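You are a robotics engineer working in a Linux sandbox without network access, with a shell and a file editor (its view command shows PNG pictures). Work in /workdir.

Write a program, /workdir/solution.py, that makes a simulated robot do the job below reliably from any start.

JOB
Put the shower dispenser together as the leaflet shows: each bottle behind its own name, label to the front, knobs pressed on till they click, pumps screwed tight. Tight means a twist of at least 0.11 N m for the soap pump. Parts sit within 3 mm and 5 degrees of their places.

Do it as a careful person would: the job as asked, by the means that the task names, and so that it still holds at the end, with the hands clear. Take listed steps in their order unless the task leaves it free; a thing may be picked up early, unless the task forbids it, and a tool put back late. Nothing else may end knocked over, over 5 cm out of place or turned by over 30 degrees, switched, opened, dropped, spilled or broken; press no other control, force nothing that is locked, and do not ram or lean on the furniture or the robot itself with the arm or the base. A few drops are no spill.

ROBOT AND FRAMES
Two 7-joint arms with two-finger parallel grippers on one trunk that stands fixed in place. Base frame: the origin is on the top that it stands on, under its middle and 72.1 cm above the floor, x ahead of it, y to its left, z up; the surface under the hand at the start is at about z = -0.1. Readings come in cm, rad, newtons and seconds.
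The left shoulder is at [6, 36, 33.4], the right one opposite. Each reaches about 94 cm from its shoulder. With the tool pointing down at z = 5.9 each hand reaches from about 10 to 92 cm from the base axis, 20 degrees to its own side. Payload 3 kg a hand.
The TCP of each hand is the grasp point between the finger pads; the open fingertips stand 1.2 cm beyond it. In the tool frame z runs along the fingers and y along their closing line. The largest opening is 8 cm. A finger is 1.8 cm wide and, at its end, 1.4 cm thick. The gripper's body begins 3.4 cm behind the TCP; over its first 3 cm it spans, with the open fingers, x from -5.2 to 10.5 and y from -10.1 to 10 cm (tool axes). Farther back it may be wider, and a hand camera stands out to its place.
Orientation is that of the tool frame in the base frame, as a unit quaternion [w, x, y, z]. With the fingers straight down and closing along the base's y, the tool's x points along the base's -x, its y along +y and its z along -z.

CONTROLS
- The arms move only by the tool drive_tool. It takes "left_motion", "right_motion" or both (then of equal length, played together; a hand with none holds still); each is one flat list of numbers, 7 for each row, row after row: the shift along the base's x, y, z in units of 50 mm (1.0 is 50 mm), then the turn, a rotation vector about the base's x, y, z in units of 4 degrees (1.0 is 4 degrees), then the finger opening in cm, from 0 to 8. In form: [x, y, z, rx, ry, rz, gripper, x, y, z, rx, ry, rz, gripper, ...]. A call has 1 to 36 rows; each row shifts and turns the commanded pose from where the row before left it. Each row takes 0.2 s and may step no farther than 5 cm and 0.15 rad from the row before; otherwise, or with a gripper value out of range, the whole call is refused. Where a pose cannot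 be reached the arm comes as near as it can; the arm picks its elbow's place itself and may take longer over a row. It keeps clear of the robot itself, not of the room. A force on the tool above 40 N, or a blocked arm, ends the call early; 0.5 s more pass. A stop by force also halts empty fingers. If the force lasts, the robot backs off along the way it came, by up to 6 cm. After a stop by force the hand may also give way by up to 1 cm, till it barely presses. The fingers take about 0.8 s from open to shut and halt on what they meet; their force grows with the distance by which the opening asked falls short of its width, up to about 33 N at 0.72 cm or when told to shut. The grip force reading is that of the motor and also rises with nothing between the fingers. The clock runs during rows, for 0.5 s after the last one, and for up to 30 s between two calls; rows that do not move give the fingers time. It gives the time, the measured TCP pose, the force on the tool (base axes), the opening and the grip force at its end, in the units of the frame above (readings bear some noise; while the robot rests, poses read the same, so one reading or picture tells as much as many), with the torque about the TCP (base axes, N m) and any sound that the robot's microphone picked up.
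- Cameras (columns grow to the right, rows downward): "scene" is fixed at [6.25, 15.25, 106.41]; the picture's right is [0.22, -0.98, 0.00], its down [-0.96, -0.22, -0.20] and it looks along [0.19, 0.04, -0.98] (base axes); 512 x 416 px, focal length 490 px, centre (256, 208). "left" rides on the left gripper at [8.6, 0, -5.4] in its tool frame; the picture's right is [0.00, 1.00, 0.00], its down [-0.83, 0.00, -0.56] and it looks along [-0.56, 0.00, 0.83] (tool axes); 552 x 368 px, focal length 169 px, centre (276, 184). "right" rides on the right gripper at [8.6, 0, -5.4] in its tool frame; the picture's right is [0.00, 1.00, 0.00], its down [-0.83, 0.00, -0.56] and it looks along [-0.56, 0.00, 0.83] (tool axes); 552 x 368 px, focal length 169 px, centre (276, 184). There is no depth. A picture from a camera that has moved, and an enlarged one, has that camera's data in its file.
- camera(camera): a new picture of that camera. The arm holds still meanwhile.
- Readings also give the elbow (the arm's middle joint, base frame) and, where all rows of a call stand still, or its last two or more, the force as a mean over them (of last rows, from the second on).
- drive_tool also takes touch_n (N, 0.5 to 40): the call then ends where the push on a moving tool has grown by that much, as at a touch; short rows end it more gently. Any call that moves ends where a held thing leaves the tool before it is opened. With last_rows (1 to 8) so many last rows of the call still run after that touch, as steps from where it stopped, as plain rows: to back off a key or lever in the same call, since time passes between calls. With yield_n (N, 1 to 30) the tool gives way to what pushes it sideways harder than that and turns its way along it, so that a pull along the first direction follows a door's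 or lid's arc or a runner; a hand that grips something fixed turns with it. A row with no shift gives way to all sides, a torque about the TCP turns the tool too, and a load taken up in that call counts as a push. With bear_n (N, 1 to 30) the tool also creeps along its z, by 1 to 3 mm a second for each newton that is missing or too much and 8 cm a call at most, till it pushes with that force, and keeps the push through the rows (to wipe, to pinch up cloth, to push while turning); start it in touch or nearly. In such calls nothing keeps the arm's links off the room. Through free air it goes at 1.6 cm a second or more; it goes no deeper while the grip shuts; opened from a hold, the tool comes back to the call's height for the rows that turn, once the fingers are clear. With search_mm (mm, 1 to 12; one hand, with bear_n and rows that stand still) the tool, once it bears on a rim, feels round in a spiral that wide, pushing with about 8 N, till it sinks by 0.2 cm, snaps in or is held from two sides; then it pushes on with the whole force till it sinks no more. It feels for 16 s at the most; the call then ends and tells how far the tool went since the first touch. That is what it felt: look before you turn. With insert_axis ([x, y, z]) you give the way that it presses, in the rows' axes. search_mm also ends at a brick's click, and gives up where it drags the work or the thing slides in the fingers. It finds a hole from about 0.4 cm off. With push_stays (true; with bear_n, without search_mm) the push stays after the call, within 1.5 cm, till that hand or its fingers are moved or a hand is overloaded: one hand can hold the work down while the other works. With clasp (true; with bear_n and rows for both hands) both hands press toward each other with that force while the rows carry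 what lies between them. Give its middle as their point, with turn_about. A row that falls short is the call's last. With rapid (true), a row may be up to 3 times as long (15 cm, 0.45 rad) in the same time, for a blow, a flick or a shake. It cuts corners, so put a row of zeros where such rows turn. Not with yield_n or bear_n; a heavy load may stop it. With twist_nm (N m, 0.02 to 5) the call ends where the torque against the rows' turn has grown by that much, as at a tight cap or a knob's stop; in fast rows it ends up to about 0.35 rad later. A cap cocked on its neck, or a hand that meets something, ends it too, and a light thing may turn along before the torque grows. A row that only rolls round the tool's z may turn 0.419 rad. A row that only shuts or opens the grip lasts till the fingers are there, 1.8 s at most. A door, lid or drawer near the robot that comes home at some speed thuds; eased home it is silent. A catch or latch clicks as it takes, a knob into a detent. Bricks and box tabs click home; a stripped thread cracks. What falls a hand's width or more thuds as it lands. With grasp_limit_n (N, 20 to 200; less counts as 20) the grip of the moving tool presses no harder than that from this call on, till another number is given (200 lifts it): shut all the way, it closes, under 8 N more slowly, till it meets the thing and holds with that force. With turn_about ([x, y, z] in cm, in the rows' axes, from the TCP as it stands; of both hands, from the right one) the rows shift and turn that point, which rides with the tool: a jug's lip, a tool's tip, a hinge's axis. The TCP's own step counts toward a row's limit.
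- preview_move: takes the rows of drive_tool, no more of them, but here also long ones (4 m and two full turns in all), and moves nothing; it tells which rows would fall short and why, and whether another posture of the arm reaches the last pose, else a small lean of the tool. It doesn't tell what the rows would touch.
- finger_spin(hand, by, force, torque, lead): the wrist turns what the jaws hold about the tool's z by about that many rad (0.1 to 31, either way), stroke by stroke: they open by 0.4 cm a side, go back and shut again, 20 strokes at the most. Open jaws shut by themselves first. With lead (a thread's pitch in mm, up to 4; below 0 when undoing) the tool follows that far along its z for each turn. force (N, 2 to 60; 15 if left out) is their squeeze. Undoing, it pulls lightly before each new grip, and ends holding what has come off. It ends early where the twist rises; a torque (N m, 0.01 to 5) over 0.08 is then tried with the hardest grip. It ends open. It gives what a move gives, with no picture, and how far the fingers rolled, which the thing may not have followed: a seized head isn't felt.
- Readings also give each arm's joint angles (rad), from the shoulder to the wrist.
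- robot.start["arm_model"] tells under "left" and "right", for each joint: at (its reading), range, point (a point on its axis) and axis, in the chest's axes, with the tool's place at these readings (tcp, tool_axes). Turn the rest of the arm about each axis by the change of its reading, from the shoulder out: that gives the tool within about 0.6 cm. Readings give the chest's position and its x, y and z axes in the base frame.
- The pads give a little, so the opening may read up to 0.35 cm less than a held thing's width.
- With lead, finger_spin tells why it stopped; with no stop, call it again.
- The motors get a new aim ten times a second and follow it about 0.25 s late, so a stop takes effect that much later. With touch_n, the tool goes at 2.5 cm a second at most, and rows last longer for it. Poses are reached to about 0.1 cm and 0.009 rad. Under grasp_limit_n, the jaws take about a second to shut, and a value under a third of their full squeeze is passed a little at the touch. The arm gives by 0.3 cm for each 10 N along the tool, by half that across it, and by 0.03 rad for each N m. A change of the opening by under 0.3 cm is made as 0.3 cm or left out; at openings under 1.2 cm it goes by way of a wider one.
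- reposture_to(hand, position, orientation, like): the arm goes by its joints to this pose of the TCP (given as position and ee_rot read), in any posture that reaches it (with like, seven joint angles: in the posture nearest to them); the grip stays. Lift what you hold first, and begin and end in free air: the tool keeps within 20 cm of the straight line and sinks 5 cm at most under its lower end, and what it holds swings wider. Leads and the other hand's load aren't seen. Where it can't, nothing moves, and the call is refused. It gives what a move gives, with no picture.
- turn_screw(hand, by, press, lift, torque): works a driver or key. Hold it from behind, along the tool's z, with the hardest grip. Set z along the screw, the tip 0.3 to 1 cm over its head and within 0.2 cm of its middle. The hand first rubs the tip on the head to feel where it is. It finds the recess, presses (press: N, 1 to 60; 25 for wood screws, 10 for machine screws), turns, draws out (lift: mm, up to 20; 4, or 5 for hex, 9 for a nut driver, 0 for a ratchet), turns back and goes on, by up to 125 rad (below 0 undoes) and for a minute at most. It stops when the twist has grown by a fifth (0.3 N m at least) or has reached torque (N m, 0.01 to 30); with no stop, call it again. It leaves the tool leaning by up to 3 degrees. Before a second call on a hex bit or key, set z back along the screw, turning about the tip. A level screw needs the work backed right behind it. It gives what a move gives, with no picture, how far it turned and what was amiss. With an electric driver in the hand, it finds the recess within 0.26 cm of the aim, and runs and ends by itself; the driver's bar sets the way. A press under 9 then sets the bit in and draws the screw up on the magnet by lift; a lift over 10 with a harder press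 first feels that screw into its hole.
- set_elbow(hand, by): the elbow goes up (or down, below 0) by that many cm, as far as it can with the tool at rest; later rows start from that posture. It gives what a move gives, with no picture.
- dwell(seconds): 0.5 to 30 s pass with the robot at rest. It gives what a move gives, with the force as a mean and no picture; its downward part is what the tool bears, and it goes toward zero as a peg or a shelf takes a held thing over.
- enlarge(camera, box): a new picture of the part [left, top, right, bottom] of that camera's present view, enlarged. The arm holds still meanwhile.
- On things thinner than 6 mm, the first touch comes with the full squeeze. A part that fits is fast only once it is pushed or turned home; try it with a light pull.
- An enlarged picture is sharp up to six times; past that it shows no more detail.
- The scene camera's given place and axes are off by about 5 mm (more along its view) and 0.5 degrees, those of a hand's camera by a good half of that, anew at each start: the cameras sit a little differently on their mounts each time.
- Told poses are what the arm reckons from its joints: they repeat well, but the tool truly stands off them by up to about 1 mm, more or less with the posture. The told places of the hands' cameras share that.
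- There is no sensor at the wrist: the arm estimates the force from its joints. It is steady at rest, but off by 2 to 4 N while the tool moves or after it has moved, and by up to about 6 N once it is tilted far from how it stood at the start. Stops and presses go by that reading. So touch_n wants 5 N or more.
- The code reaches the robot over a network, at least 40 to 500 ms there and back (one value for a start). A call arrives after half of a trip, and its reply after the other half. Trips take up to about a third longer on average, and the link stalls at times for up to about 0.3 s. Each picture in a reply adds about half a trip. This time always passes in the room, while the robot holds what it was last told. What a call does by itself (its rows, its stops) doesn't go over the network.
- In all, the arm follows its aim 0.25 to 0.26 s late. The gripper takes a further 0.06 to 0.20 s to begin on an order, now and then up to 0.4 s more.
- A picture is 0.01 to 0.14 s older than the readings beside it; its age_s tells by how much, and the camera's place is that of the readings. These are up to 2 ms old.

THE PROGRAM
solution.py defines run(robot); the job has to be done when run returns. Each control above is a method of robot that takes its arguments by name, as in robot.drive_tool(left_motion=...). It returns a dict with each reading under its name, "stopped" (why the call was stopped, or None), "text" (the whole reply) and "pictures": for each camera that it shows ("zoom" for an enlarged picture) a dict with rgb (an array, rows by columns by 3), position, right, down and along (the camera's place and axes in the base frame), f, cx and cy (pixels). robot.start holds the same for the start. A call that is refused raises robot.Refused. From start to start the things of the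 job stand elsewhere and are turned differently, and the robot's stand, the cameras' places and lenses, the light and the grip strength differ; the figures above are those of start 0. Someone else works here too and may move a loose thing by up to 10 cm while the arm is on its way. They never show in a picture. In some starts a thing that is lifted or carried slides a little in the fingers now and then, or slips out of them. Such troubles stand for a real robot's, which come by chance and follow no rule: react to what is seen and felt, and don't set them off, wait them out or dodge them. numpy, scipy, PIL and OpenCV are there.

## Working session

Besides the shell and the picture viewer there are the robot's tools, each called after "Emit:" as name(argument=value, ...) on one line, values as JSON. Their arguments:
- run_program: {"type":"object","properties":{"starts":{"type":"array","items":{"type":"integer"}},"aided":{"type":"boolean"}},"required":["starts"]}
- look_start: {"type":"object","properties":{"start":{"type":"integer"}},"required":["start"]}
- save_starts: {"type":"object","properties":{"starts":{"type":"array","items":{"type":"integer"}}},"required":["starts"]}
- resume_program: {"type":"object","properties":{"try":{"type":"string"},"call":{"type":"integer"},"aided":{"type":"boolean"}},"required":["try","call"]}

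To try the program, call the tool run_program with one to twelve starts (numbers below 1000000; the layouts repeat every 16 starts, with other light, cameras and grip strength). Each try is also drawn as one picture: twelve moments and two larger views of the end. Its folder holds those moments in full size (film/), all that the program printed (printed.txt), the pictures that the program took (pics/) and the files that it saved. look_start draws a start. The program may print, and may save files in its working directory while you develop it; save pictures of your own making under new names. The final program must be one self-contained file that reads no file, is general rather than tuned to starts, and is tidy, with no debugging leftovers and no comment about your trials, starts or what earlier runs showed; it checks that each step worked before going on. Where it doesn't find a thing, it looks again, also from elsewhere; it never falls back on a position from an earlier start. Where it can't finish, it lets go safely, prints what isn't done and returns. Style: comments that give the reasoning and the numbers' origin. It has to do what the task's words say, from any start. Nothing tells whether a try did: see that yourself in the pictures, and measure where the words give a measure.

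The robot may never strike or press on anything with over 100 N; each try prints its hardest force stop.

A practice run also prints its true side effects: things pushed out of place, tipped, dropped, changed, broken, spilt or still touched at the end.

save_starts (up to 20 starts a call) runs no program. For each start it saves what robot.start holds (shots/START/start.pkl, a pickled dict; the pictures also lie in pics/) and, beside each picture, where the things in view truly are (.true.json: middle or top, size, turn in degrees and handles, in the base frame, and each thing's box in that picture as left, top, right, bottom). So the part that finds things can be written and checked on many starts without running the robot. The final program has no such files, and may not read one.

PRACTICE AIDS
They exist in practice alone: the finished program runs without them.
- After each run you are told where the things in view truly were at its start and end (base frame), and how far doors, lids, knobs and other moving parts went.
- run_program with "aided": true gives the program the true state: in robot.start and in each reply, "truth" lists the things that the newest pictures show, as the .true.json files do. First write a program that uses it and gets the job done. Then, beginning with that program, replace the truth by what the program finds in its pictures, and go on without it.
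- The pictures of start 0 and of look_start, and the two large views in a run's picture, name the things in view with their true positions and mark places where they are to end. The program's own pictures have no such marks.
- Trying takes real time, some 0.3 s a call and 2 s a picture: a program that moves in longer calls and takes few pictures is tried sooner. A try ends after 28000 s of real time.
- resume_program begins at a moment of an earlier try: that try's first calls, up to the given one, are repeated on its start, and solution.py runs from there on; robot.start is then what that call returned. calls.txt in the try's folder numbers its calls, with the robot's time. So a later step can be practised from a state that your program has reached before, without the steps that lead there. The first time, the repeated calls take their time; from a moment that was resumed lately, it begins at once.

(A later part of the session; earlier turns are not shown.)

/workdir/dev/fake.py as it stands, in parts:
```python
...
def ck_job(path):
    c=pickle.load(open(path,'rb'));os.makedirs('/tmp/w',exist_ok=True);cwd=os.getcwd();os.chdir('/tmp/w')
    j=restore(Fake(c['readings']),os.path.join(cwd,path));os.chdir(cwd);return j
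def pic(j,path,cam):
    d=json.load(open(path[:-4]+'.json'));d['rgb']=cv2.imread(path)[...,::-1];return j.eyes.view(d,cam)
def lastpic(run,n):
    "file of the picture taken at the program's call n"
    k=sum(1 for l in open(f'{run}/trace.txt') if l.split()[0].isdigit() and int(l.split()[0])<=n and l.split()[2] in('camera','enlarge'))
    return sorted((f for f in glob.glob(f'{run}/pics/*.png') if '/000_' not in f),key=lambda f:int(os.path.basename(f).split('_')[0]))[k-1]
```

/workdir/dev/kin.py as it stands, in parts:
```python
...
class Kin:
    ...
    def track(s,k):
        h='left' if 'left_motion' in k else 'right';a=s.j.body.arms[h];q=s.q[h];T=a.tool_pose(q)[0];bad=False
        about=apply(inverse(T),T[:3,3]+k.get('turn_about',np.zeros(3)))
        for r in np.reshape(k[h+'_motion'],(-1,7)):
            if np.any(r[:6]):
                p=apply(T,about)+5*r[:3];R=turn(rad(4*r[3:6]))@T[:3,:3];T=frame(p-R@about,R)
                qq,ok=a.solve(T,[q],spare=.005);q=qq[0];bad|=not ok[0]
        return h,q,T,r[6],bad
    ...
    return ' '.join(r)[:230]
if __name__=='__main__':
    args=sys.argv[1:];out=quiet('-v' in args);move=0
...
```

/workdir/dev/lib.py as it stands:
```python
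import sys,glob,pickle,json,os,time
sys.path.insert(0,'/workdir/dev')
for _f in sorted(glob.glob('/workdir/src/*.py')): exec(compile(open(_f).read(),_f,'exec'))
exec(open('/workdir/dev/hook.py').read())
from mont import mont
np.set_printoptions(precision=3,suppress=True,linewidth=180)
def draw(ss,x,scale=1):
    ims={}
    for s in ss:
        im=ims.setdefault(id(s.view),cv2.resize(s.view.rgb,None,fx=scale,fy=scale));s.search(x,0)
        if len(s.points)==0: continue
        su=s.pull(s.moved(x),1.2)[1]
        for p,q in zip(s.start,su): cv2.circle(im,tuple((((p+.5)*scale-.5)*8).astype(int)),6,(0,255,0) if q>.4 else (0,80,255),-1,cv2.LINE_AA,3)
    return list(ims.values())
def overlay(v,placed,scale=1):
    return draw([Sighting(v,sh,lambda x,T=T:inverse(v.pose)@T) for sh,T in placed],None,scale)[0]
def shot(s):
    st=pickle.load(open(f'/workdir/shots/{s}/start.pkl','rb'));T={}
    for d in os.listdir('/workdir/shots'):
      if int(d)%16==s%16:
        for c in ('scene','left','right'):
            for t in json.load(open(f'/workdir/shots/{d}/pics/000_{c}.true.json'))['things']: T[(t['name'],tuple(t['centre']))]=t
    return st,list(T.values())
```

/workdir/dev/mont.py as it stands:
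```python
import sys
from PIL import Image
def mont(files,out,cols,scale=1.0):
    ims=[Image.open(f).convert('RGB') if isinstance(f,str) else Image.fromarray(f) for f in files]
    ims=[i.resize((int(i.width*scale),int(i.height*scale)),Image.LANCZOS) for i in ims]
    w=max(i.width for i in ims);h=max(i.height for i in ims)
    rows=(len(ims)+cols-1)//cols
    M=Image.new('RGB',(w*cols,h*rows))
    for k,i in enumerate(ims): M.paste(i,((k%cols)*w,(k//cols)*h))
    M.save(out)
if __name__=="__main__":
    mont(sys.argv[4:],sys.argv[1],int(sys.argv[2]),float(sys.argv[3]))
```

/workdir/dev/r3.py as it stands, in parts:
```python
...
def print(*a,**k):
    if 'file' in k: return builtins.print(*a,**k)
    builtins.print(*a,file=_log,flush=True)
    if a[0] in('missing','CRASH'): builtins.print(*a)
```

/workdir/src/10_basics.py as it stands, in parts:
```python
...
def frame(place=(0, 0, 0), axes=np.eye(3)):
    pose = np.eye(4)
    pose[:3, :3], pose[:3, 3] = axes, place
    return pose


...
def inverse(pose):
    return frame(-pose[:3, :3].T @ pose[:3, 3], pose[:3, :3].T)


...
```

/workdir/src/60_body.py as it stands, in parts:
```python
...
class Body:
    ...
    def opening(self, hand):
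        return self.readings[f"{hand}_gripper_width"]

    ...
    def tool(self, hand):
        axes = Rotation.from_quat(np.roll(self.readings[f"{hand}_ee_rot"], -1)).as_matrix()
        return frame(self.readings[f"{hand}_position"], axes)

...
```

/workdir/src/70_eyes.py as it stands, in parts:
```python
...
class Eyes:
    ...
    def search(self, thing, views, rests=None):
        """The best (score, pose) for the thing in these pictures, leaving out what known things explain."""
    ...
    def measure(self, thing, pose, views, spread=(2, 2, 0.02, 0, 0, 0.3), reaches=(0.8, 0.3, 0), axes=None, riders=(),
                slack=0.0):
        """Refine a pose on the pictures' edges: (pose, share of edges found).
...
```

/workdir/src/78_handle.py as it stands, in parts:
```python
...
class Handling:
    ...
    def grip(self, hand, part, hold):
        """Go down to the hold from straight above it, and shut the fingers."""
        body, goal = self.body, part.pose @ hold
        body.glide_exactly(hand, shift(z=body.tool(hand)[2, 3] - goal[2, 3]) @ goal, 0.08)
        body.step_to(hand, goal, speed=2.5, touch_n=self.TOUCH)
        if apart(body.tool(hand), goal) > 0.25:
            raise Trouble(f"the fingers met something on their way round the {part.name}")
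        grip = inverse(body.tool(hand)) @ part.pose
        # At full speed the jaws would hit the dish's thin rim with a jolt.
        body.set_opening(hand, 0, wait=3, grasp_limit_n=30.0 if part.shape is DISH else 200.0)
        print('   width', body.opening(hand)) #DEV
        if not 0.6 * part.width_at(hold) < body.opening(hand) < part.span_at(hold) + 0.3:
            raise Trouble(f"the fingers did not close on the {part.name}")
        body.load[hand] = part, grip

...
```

```bash
cd /workdir && for s in 41 42; do echo == $s; grep -v "trial\|label\|legs" runs/035_start$s/log.txt | awk '/checkpoint 5 /{f=1} /checkpoint 7 /{f=0} f' | cut -c1-170; done
```

```text
== 41
checkpoint 5 call 274
take first knob right 4.47 [-0.15 -0.48 1.65 yaw -108.0 tilt 154.2] [-0.81  0.63  0.6   2.76 -0.66 -0.18 -0.94]
find first knob 0.77 [42.84 -26.83 0.04 yaw -8.2 tilt 0.0]
   width 1.8
   grip [ 0.22 -0.05 -0.07] [-0.17 -3.01  0.  ] 0.74
   caddy [0.03 0.01 -0.01 yaw 0.0 tilt 0.0] 0.68 [0.03 0.01 -0.01 yaw 0.1 tilt 0.0] 0.69
   grip [ 0.55 -0.01 -0.26] [ 0.39 -4.53 -0.  ] 0.7
first knob: the first knob has slid in the fingers, so its way is planned anew
TROUBLE at call 299
checkpoint t299 call 299
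   caddy [0.02 0.03 0.03 yaw 0.0 tilt 0.0] 0.71 [0.02 0.04 0.02 yaw 0.2 tilt 0.0] 0.71
   grip [-0.63  0.02  0.36] [-0.33  6.9   0.  ] 0.84
first knob: the first knob has slid in the fingers, so its way is planned anew
TROUBLE at call 307
checkpoint t307 call 307
   caddy [-0.10 -0.06 0.02 yaw -0.0 tilt 0.0] 0.68 [-0.09 -0.07 0.02 yaw 0.0 tilt 0.0] 0.68
   grip [-0.07  0.01  0.05] [-0.07  0.58 -0.  ] 0.86
   lowered [-0.07 -0.14 0.21 yaw -0.1 tilt 0.5] [ 1.7 -1.2  2.4] True
   press [ 35.69 -21.66  12.49] [ 0.1 -1.   0.9] 
   press [ 35.69 -21.65  12.49] [ 2.2 -3.5  1.9] 
   press [ 35.73 -21.66  12.48] [-2.2 -0.1  9.4] 
   press [ 35.74 -21.67  12.45] [-1.4  0.  11.9] 
   press [ 35.75 -21.68  12.45] [-2.6  0.1 15.3] 
   press [ 35.75 -21.69  12.44] [-1.2  0.4 17.6] 
   press [ 35.69 -21.72  12.34] [-3.   0.4 20.3] heard: snap
   eased [ 35.69 -21.71  12.34] [ 4.2 -2.9  1.5] heard: snap
   caddy [0.06 0.00 -0.02 yaw -0.0 tilt 0.0] 0.71 [0.06 0.00 -0.02 yaw -0.0 tilt 0.0] 0.71
   seat first knob [0.04 -0.02 0.00 yaw 0.0 tilt 0.0] 0.66 [0.06 -0.01 -0.03 yaw 0.0 tilt 0.8] 0.66
checkpoint 6 call 333
take second knob right 0.57 [0.00 0.00 1.50 yaw -140.0 tilt 180.0] [ 0.03  0.36 -0.    2.73  0.    0.05 -0.65]
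find second knob 0.83 [43.74 -34.74 0.03 yaw -6.6 tilt 0.0]
   width 1.76
   grip [ 0.07 -0.05 -0.05] [ 0.66 -0.14 -0.  ] 0.86
   caddy [0.04 0.07 0.04 yaw -0.0 tilt 0.0] 0.67 [0.04 0.04 0.05 yaw -0.3 tilt 0.0] 0.68
   grip [-0.04 -0.04  0.  ] [-0.04 -0.89  0.  ] 0.85
   lowered [0.02 -0.04 0.28 yaw -0.0 tilt 0.2] [-0.5 -0.5  1.2] True
   press [22.2  -4.13 12.34] [-0.2 -1.2  0.9] 
   press [22.2  -4.13 12.33] [-0.4 -2.1  2.9] 
   press [22.21 -4.13 12.31] [-2.2 -3.4  8.3] 
   press [22.2  -4.13 12.31] [ 0.3 -1.2 10.3] 
   press [22.19 -4.13 12.31] [ 0.5 -2.3 13. ] 
   press [22.19 -4.13 12.3 ] [-0.1 -3.2 15.8] 
   press [22.18 -4.17 12.2 ] [-3.4 -3.  20.6] heard: snap
   eased [22.18 -4.17 12.2 ] [0.5 4.1 1.2] heard: snap
   caddy [0.00 -0.03 -0.00 yaw 0.1 tilt 0.0] 0.71 [0.00 -0.03 -0.00 yaw 0.1 tilt 0.0] 0.71
   seat second knob [0.09 -0.02 0.00 yaw 0.0 tilt 0.0] 0.82 [-0.07 0.04 0.14 yaw 0.0 tilt 1.3] 0.83
== 42
checkpoint 5 call 530
take first knob left 1.74 [0.00 0.00 1.50 yaw 130.0 tilt 162.8] [ 1.31  1.06 -0.09  1.35 -0.09  0.46  0.5 ]
find first knob 0.8 [31.87 -36.93 -0.25 yaw 0.3 tilt 0.0]
   width 1.81
   grip [0.02 0.05 0.07] [-0.08 -1.45  0.  ] 0.8
   caddy [0.11 0.05 -0.02 yaw -0.0 tilt 0.0] 0.71 [0.11 0.00 -0.02 yaw -0.3 tilt 0.0] 0.72
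   grip [ 0.21  0.01 -0.18] [-0.27 -1.46 -0.  ] 0.79
   lowered [-0.07 -0.04 1.58 yaw 0.4 tilt 0.2] [-0.6  0.3 -0.2] True
   FELT [-0.38 0.16 1.53 yaw 0.1 tilt 0.4]
first knob: the knob did not find its pin
TROUBLE at call 558
checkpoint t558 call 558
   caddy [-0.09 -0.09 0.03 yaw 0.0 tilt 0.0] 0.68 [-0.09 -0.10 0.03 yaw 0.1 tilt 0.0] 0.68
   grip [-0.36 -0.    0.29] [ 0.06 10.76  0.  ] 0.85
first knob: the first knob has slid in the fingers, so its way is planned anew
TROUBLE at call 567
checkpoint t567 call 567
   caddy [0.05 0.00 -0.00 yaw -0.0 tilt 0.0] 0.77 [0.05 -0.00 -0.01 yaw -0.1 tilt 0.0] 0.77
   grip [ 0.05  0.01 -0.04] [ 0.24  0.22 -0.  ] 0.8
   lowered [-0.07 0.05 0.19 yaw 0.2 tilt 0.1] [ 0.8 -0.2  1.2] True
   press [ 37.07 -10.7   12.02] [-0.1  0.9  1.7] 
   press [ 37.05 -10.67  12.02] [ 1.2 -0.3  2.8] 
   press [ 37.08 -10.71  12.01] [-0.8  1.5  8.4] 
   press [ 37.09 -10.72  12.  ] [-0.2  1.2 10.6] 
   press [ 37.1  -10.72  12.  ] [-0.7  2.1 13. ] 
   press [ 37.11 -10.7   12.  ] [-0.4 -0.3 14.6] 
   press [ 37.1  -10.68  11.89] [-0.6  2.2 18.1] heard: snap
   eased [ 37.11 -10.68  11.89] [ 3.5 -2.9  4.7] heard: snap
   caddy [-0.09 0.08 -0.02 yaw 0.1 tilt 0.0] 0.68 [-0.09 0.07 -0.02 yaw 0.1 tilt 0.0] 0.68
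   seat first knob [-0.12 0.03 0.00 yaw -0.0 tilt 0.0] 0.75 [-0.05 -0.02 0.09 yaw -0.0 tilt 0.6] 0.73
checkpoint 6 call 593
take second knob right 3.56 [0.00 0.00 1.50 yaw 160.0 tilt 180.0] [ 0.14  0.34 -0.17  2.83  1.93  0.06 -1.64]
find second knob 0.84 [28.44 -45.13 -0.23 yaw 3.4 tilt 0.0]
   width 1.78
   grip [ 0.03 -0.12  0.03] [ 0.59 -0.73  0.  ] 0.85
   caddy [0.00 -0.03 0.02 yaw -0.0 tilt 0.0] 0.7 [0.00 -0.03 0.02 yaw -0.1 tilt 0.0] 0.7
   grip [-0.02 -0.    0.01] [-0.38 -0.57 -0.  ] 0.8
   lowered [0.02 -0.02 0.24 yaw 0.2 tilt 0.2] [-0.5  0.   0.7] True
   press [ 45.62 -30.23  12.06] [-0.7  0.7 -0.9] 
   press [ 45.57 -30.2   12.04] [-0.6 -0.1  2.1] 
   press [ 45.6  -30.21  12.03] [-2.9  0.2  7.4] 
   press [ 45.6  -30.22  12.03] [-2.1 -1.8  9.4] 
   press [ 45.6  -30.22  12.02] [-1.3  0.4 11.6] 
   press [ 45.61 -30.22  12.02] [-2.2  0.3 14.3] 
   press [ 45.58 -30.24  11.94] [-4.4 -1.  18.3] heard: snap
   eased [ 45.57 -30.25  11.94] [ 4.3 -1.9  2.8] heard: snap
   caddy [-0.02 -0.03 0.03 yaw -0.1 tilt 0.0] 0.68 [-0.02 -0.03 0.03 yaw -0.1 tilt 0.0] 0.68
   seat second knob [0.07 -0.02 -0.00 yaw -0.0 tilt 0.0] 0.79 [-0.78 0.30 1.27 yaw -0.0 tilt 2.7] 0.35
```

```bash
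cd /workdir && for s in 41 42; do n=$(awk '/checkpoint 5 /{exit} /^   grip/{c++} END{print c}' runs/035_start$s/log.txt); ls runs/035_start$s/v*_grip.jpg | tail -n +$((n+1)) | head -3; done > /tmp/l.txt; python dev/mont.py /tmp/a.png 3 0.9 $(cat /tmp/l.txt); grep -n "KNOB" src/20_parts.py src/55_kit.py
```

```text
src/20_parts.py:14:KNOB_HIGH = 2.0
src/20_parts.py:46:KNOB = Shape([lathe([(0.95, 0), (0.95, 1.55), (0.8, 1.83), (0.4, KNOB_HIGH)]),
src/55_kit.py:40:                 KNOB: [(0.55, 1.7, 0), (0.55, 1.0, 0.5), (0, 0.4, 0)],
src/55_kit.py:45:SPARE_HOLDS = {KNOB: [(cost, spin(z=yaw) @ hold) for yaw in rad(np.arange(0, 360, 6)) for cost, hold in
src/55_kit.py:98:        skews = np.arange(-3, 4) * 0.3 if cornered and tilt(self.pose) < 2.7 and self.shape is not KNOB else [0]
src/55_kit.py:103:        if cornered and self.shape is KNOB:     # it is small enough to be pinched any way round
src/55_kit.py:114:                for lean, cost in [(np.pi / 2, 8)] + [(0.45, 2), (2.1, 10)] * (self.shape is KNOB)]
src/55_kit.py:177:        self.knobs = [Part(f"{nth} knob", KNOB, "pale", [*upright, lying(KNOB)], 0, 1.9,
src/55_kit.py:206:            angle, rise = (tilt(off), 1.0) if part.shape is KNOB else (angle_between(off, np.eye(4)), 0.3)
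```

View /tmp/a.png

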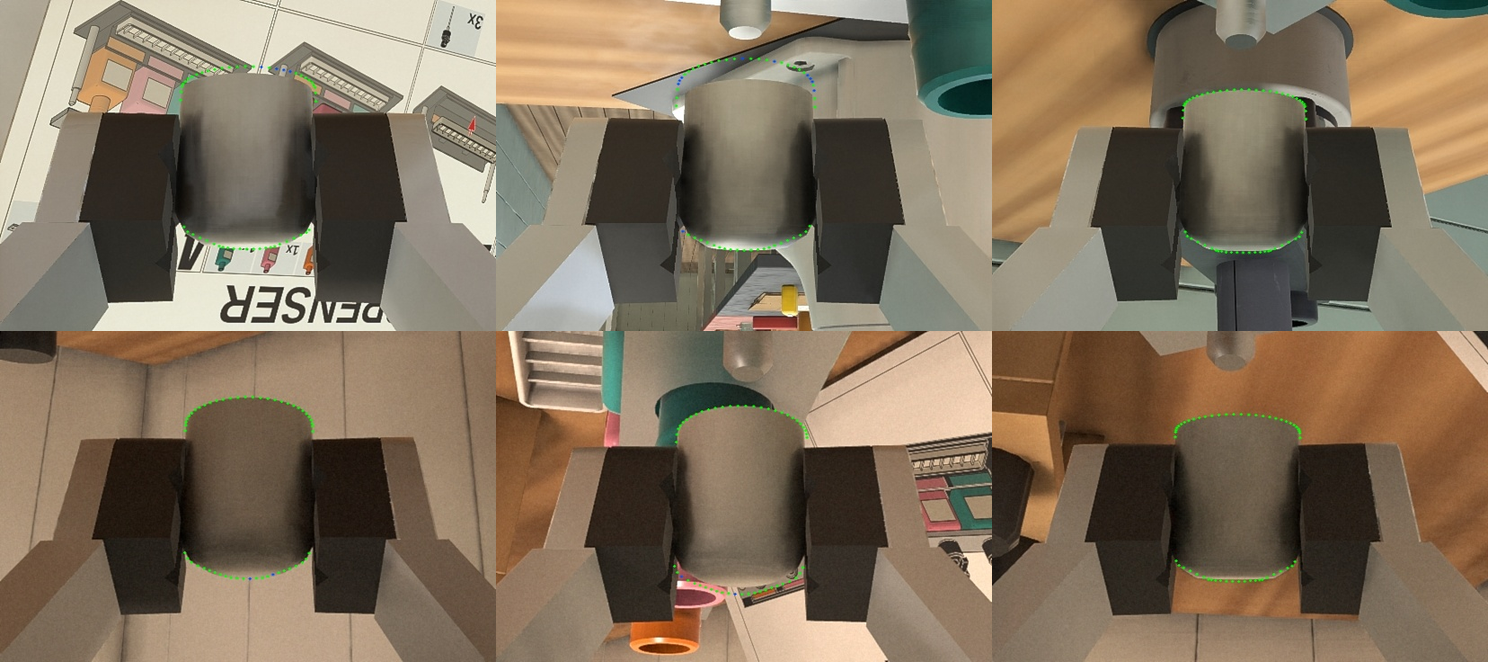

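```bash
cd /workdir/dev && cat > knobs.py <<'EOF'
from fake import *
import re,ast
def cases():
  for run in sorted(glob.glob('../runs/03[345]_*')):
    if not os.path.exists(run+'/ck_6.pkl'): continue
    log=open(run+'/log.txt').read().split('\n');tr=[l for l in open(run+'/trace.txt') if l.split()[0].isdigit() and 'REFUSED' not in l]
    for k in (5,6):
        i=[n for n,l in enumerate(log) if l.startswith(f'checkpoint {k} call')][0];c0=int(log[i].split()[-1])
        w=next((n for n in range(i,len(log)) if log[n].startswith('   width')),None)
        if w is None or not log[w-1].startswith('find') or 'knob' not in log[w-1]: continue
        pos=[float(v) for v in log[w-1].split('[')[1].split()[:3]]
        j=ck_job(f'{run}/ck_{k}.pkl');calls=[l for l in tr if int(l.split()[0])>c0]
        g=next(n for n,l in enumerate(calls) if 'grasp_limit_n' in l);h='left' if 'left_motion' in calls[g] else 'right'
        e=[l for l in calls[:g] if ' enlarge ' in l][-1];v=pic(j,lastpic(run,int(e.split()[0])),h)
        T=v.tool.copy();T[:3,3]=ast.literal_eval(calls[g-1].split('-> ')[1].split(' F')[0]);grip=inverse(T)@frame(pos)
        j.body.readings[h+'_gripper_width']=float(re.search(r' w ([\d.]+)',calls[g]).group(1));views=[]
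        for l in calls[g:]:
            m=re.search(r' w ([\d.]+) ([\d.-]+)',l)
            if m and float(m.group(2))<8: break
            if ' enlarge ' in l:
                box=ast.literal_eval(l[l.index('{'):l.index('}')+1])['box']
                if box[2]-box[0]<200 and abs(box[0]+box[2]-552)<60: views.append(pic(j,lastpic(run,int(l.split()[0])),h))
        yield run[8:].replace('_start','/'),j,j.kit.parts[k],grip,views
if __name__=='__main__':
  for name,j,part,grip,views in cases():
    out=[]
    for v in views[:3]:
        for spread,reaches in (((0.3,0.05,0.1,0.02,0.05,0),(0.6,0.2,0,0)),((0.08,0.05,0.03,0.01,0.015,0),(0.1,0,0))):
            p,s=j.eyes.measure(part,v.tool@grip,[v],spread,reaches,axes=v.tool);d=(inverse(v.tool)@p)[:3,3]-grip[:3,3]
            out.append('%5.2f %5.2f %.2f'%(d[0],d[2],s))
        out.append('|')
    print(name.ljust(7),'  '.join(out))
EOF
python knobs.py
```

```text
033/21   0.02  0.11 0.86   0.09  0.05 0.86  |
033/21  
033/22  
033/22  
033/26  
033/26   0.04  0.07 0.84   0.09  0.04 0.84  |   0.03  0.05 0.84   0.07  0.02 0.84  |
034/20  -0.08  0.07 0.82  -0.03  0.05 0.82  |
034/20  
034/25   0.07  0.14 0.84   0.11  0.06 0.67  |
034/25   0.09 -0.02 0.87   0.07 -0.01 0.87  |   0.06 -0.00 0.86   0.06  0.00 0.86  |
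035/24  
035/24  -0.01  0.05 0.85   0.02  0.03 0.84  |   0.02  0.02 0.85   0.04  0.01 0.85  |
035/29  
035/29  
035/31   0.00  0.03 0.87   0.03  0.02 0.87  |   0.33 -0.15 0.70   0.02  0.02 0.74  |
035/31  -0.00  0.04 0.85   0.04  0.02 0.85  |
035/36   0.04  0.06 0.84   0.09  0.04 0.83  |   0.06  0.04 0.80   0.09  0.03 0.80  |
035/36  
035/37  
035/37   0.04  0.04 0.86   0.06  0.02 0.86  |
035/38  
035/38  
035/39   0.05  0.02 0.83   0.05  0.01 0.83  |
035/39  -0.00  0.06 0.85   0.07  0.02 0.84  |   0.00  0.05 0.84   0.07  0.02 0.83  |
035/41   0.15  0.00 0.72   0.06  0.04 0.81  |
035/41   0.05  0.00 0.86   0.05  0.01 0.86  |
035/42  
035/42   0.00  0.09 0.86   0.05  0.06 0.85  |
```

```bash
cd /workdir/dev && sed -i 's/if box\[2\]-box\[0\]<200 and abs(box\[0\]+box\[2\]-552)<60/if box[2]-box[0]<260 and abs(box[0]+box[2]-552)<50/; s/,((0.08,0.05,0.03,0.01,0.015,0),(0.1,0,0))):/,((0.3,0.05,0.1,0.02,0.05,0),(0.15,0,0)),((0.06,0.05,0.05,0.01,0.015,0),(0.15,0,0))):/; s/views\[:3\]/views[:2]/' knobs.py && python knobs.py
```

```text
033/21   0.02  0.11 0.86   0.02  0.11 0.86   0.04  0.09 0.86  |
033/21  
033/22  
033/22  
033/26  
033/26   0.04  0.07 0.84   0.04  0.08 0.84   0.06  0.07 0.84  |   0.03  0.05 0.84   0.02  0.05 0.84   0.05  0.05 0.84  |
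034/20  -0.08  0.07 0.82  -0.08  0.07 0.82  -0.04  0.06 0.82  |
034/20  
034/25   0.07  0.14 0.84   0.07  0.14 0.84   0.04  0.14 0.82  |
034/25   0.09 -0.02 0.87   0.09 -0.02 0.87   0.07 -0.00 0.87  |   0.06 -0.00 0.86   0.06 -0.00 0.86   0.05  0.01 0.86  |
035/24  
035/24  -0.01  0.05 0.85  -0.01  0.05 0.85   0.00  0.04 0.85  |   0.02  0.02 0.85   0.02  0.02 0.85   0.03  0.02 0.85  |
035/29  
035/29  
035/31   0.00  0.03 0.87   0.00  0.03 0.87   0.02  0.02 0.87  |   0.33 -0.15 0.70  -0.00  0.04 0.75   0.01  0.03 0.75  |
035/31  -0.00  0.04 0.85  -0.00  0.04 0.85   0.03  0.03 0.85  |
035/36   0.04  0.06 0.84   0.04  0.06 0.84   0.07  0.05 0.83  |   0.06  0.04 0.80   0.06  0.04 0.80   0.07  0.04 0.79  |
035/36  
035/37  
035/37   0.04  0.04 0.86   0.04  0.04 0.86   0.04  0.04 0.86  |
035/38  
035/38  
035/39   0.05  0.02 0.83   0.05  0.02 0.83   0.04  0.02 0.83  |
035/39  -0.00  0.06 0.85  -0.00  0.06 0.85   0.05  0.04 0.84  |   0.00  0.05 0.84   0.00  0.05 0.84   0.05  0.03 0.83  |
035/41   0.15  0.00 0.72   0.01  0.08 0.82   0.03  0.06 0.81  |
035/41   0.05  0.00 0.86   0.05  0.00 0.86   0.04  0.01 0.86  |
035/42  
035/42   0.00  0.09 0.86   0.00  0.09 0.86   0.02  0.08 0.85  |
```

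```bash
cd /workdir/dev && sed -i "s/if m and float(m.group(2))<8: break/if m and float(m.group(2))<8 and 'drive_tool' in l: break/" knobs.py && python knobs.py | awk 'NF>12' | cut -c1-130
```

```text
033/21   0.02  0.11 0.86   0.02  0.11 0.86   0.04  0.09 0.86  |   0.09  0.04 0.84   0.09  0.04 0.84   0.07  0.05 0.84  |
033/21   0.05  0.02 0.77   0.05  0.02 0.77   0.04  0.03 0.77  |   0.09  0.04 0.85   0.09  0.04 0.85   0.08  0.05 0.85  |
033/22   0.09  0.18 0.85   0.26 -0.05 0.65   0.07  0.04 0.33  |   0.19  0.31 0.85   0.12 -0.04 0.42   0.03  0.01 0.39  |
033/22  -0.04  0.03 0.83  -0.04  0.03 0.83  -0.02  0.01 0.82  |  -0.03 -0.00 0.85  -0.03  0.00 0.85  -0.02 -0.00 0.85  |
033/26  -0.01  0.05 0.86  -0.01  0.05 0.86   0.02  0.04 0.85  |  -0.05  0.08 0.85  -0.05  0.08 0.85  -0.00  0.05 0.85  |
033/26   0.04  0.07 0.84   0.04  0.08 0.84   0.06  0.07 0.84  |   0.03  0.05 0.84   0.02  0.05 0.84   0.05  0.05 0.84  |
034/20  -0.08  0.07 0.82  -0.08  0.07 0.82  -0.04  0.06 0.82  |  -0.06  0.19 0.86  -0.07  0.19 0.86  -0.01  0.16 0.85  |
034/20  -0.06  0.01 0.74  -0.06  0.01 0.74  -0.04 -0.00 0.74  |  -0.01 -0.05 0.85  -0.01 -0.05 0.85  -0.01 -0.04 0.84  |
034/25   0.07  0.14 0.84   0.07  0.14 0.84   0.04  0.14 0.82  |   0.10  0.10 0.74   0.06  0.11 0.75   0.06  0.11 0.74  |
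034/25   0.09 -0.02 0.87   0.09 -0.02 0.87   0.07 -0.00 0.87  |   0.06 -0.00 0.86   0.06 -0.00 0.86   0.05  0.01 0.86  |
035/24   0.03 -0.05 0.84   0.03 -0.06 0.85   0.00 -0.04 0.85  |  -0.01 -0.04 0.85  -0.04 -0.03 0.85  -0.01 -0.04 0.85  |
035/24  -0.01  0.05 0.85  -0.01  0.05 0.85   0.00  0.04 0.85  |   0.02  0.02 0.85   0.02  0.02 0.85   0.03  0.02 0.85  |
035/29  -0.01 -0.06 0.86  -0.01 -0.06 0.86   0.00 -0.05 0.86  |  -0.04 -0.04 0.81  -0.04 -0.04 0.81  -0.02 -0.03 0.79  |
035/29  -0.01 -0.02 0.83  -0.01 -0.02 0.83  -0.01 -0.01 0.83  |   0.02 -0.06 0.85   0.03 -0.06 0.85   0.02 -0.05 0.84  |
035/31   0.00  0.03 0.87   0.00  0.03 0.87   0.02  0.02 0.87  |   0.33 -0.15 0.70  -0.00  0.04 0.75   0.01  0.03 0.75  |
035/31  -0.00  0.04 0.85  -0.00  0.04 0.85   0.03  0.03 0.85  |  -0.01  0.05 0.86  -0.00  0.05 0.86   0.02  0.04 0.86  |
035/36   0.04  0.06 0.84   0.04  0.06 0.84   0.07  0.05 0.83  |   0.06  0.04 0.80   0.06  0.04 0.80   0.07  0.04 0.79  |
035/36   0.02 -0.00 0.85   0.02 -0.00 0.85   0.03  0.00 0.85  |   0.01  0.00 0.87   0.01  0.00 0.87   0.02  0.01 0.87  |
035/37   0.03  0.04 0.84   0.03  0.04 0.84   0.03  0.04 0.83  |   0.03  0.04 0.81   0.03  0.04 0.81   0.03  0.05 0.81  |
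035/37   0.04  0.04 0.86   0.04  0.04 0.86   0.04  0.04 0.86  |   0.06  0.01 0.86   0.06  0.01 0.86   0.04  0.03 0.86  |
035/38   0.54 -0.14 0.56  -0.04  0.09 0.84   0.00  0.07 0.85  |   0.01  0.06 0.85   0.01  0.06 0.85   0.02  0.05 0.85  |
035/38  -0.07  0.10 0.78  -0.07  0.10 0.78  -0.03  0.07 0.77  |  -0.05  0.08 0.85  -0.04  0.08 0.85  -0.02  0.06 0.85  |
035/39   0.05  0.02 0.83   0.05  0.02 0.83   0.04  0.02 0.83  |   0.02  0.03 0.87   0.03  0.03 0.87   0.03  0.03 0.87  |
035/39  -0.00  0.06 0.85  -0.00  0.06 0.85   0.05  0.04 0.84  |   0.00  0.05 0.84   0.00  0.05 0.84   0.05  0.03 0.83  |
035/41   0.15  0.00 0.72   0.01  0.08 0.82   0.03  0.06 0.81  |   0.54 -0.22 0.69  -0.00  0.09 0.85   0.03  0.07 0.85  |
035/41   0.05  0.00 0.86   0.05  0.00 0.86   0.04  0.01 0.86  |  -0.01  0.05 0.85  -0.01  0.05 0.85   0.01  0.04 0.85  |
035/42  -0.02  0.09 0.80  -0.02  0.10 0.80   0.03  0.07 0.79  |   0.17 -0.12 0.79   0.17 -0.12 0.79   0.04  0.05 0.82  |
035/42   0.00  0.09 0.86   0.00  0.09 0.86   0.02  0.08 0.85  |   0.01  0.08 0.80   0.01  0.08 0.80   0.03  0.08 0.80  |
```

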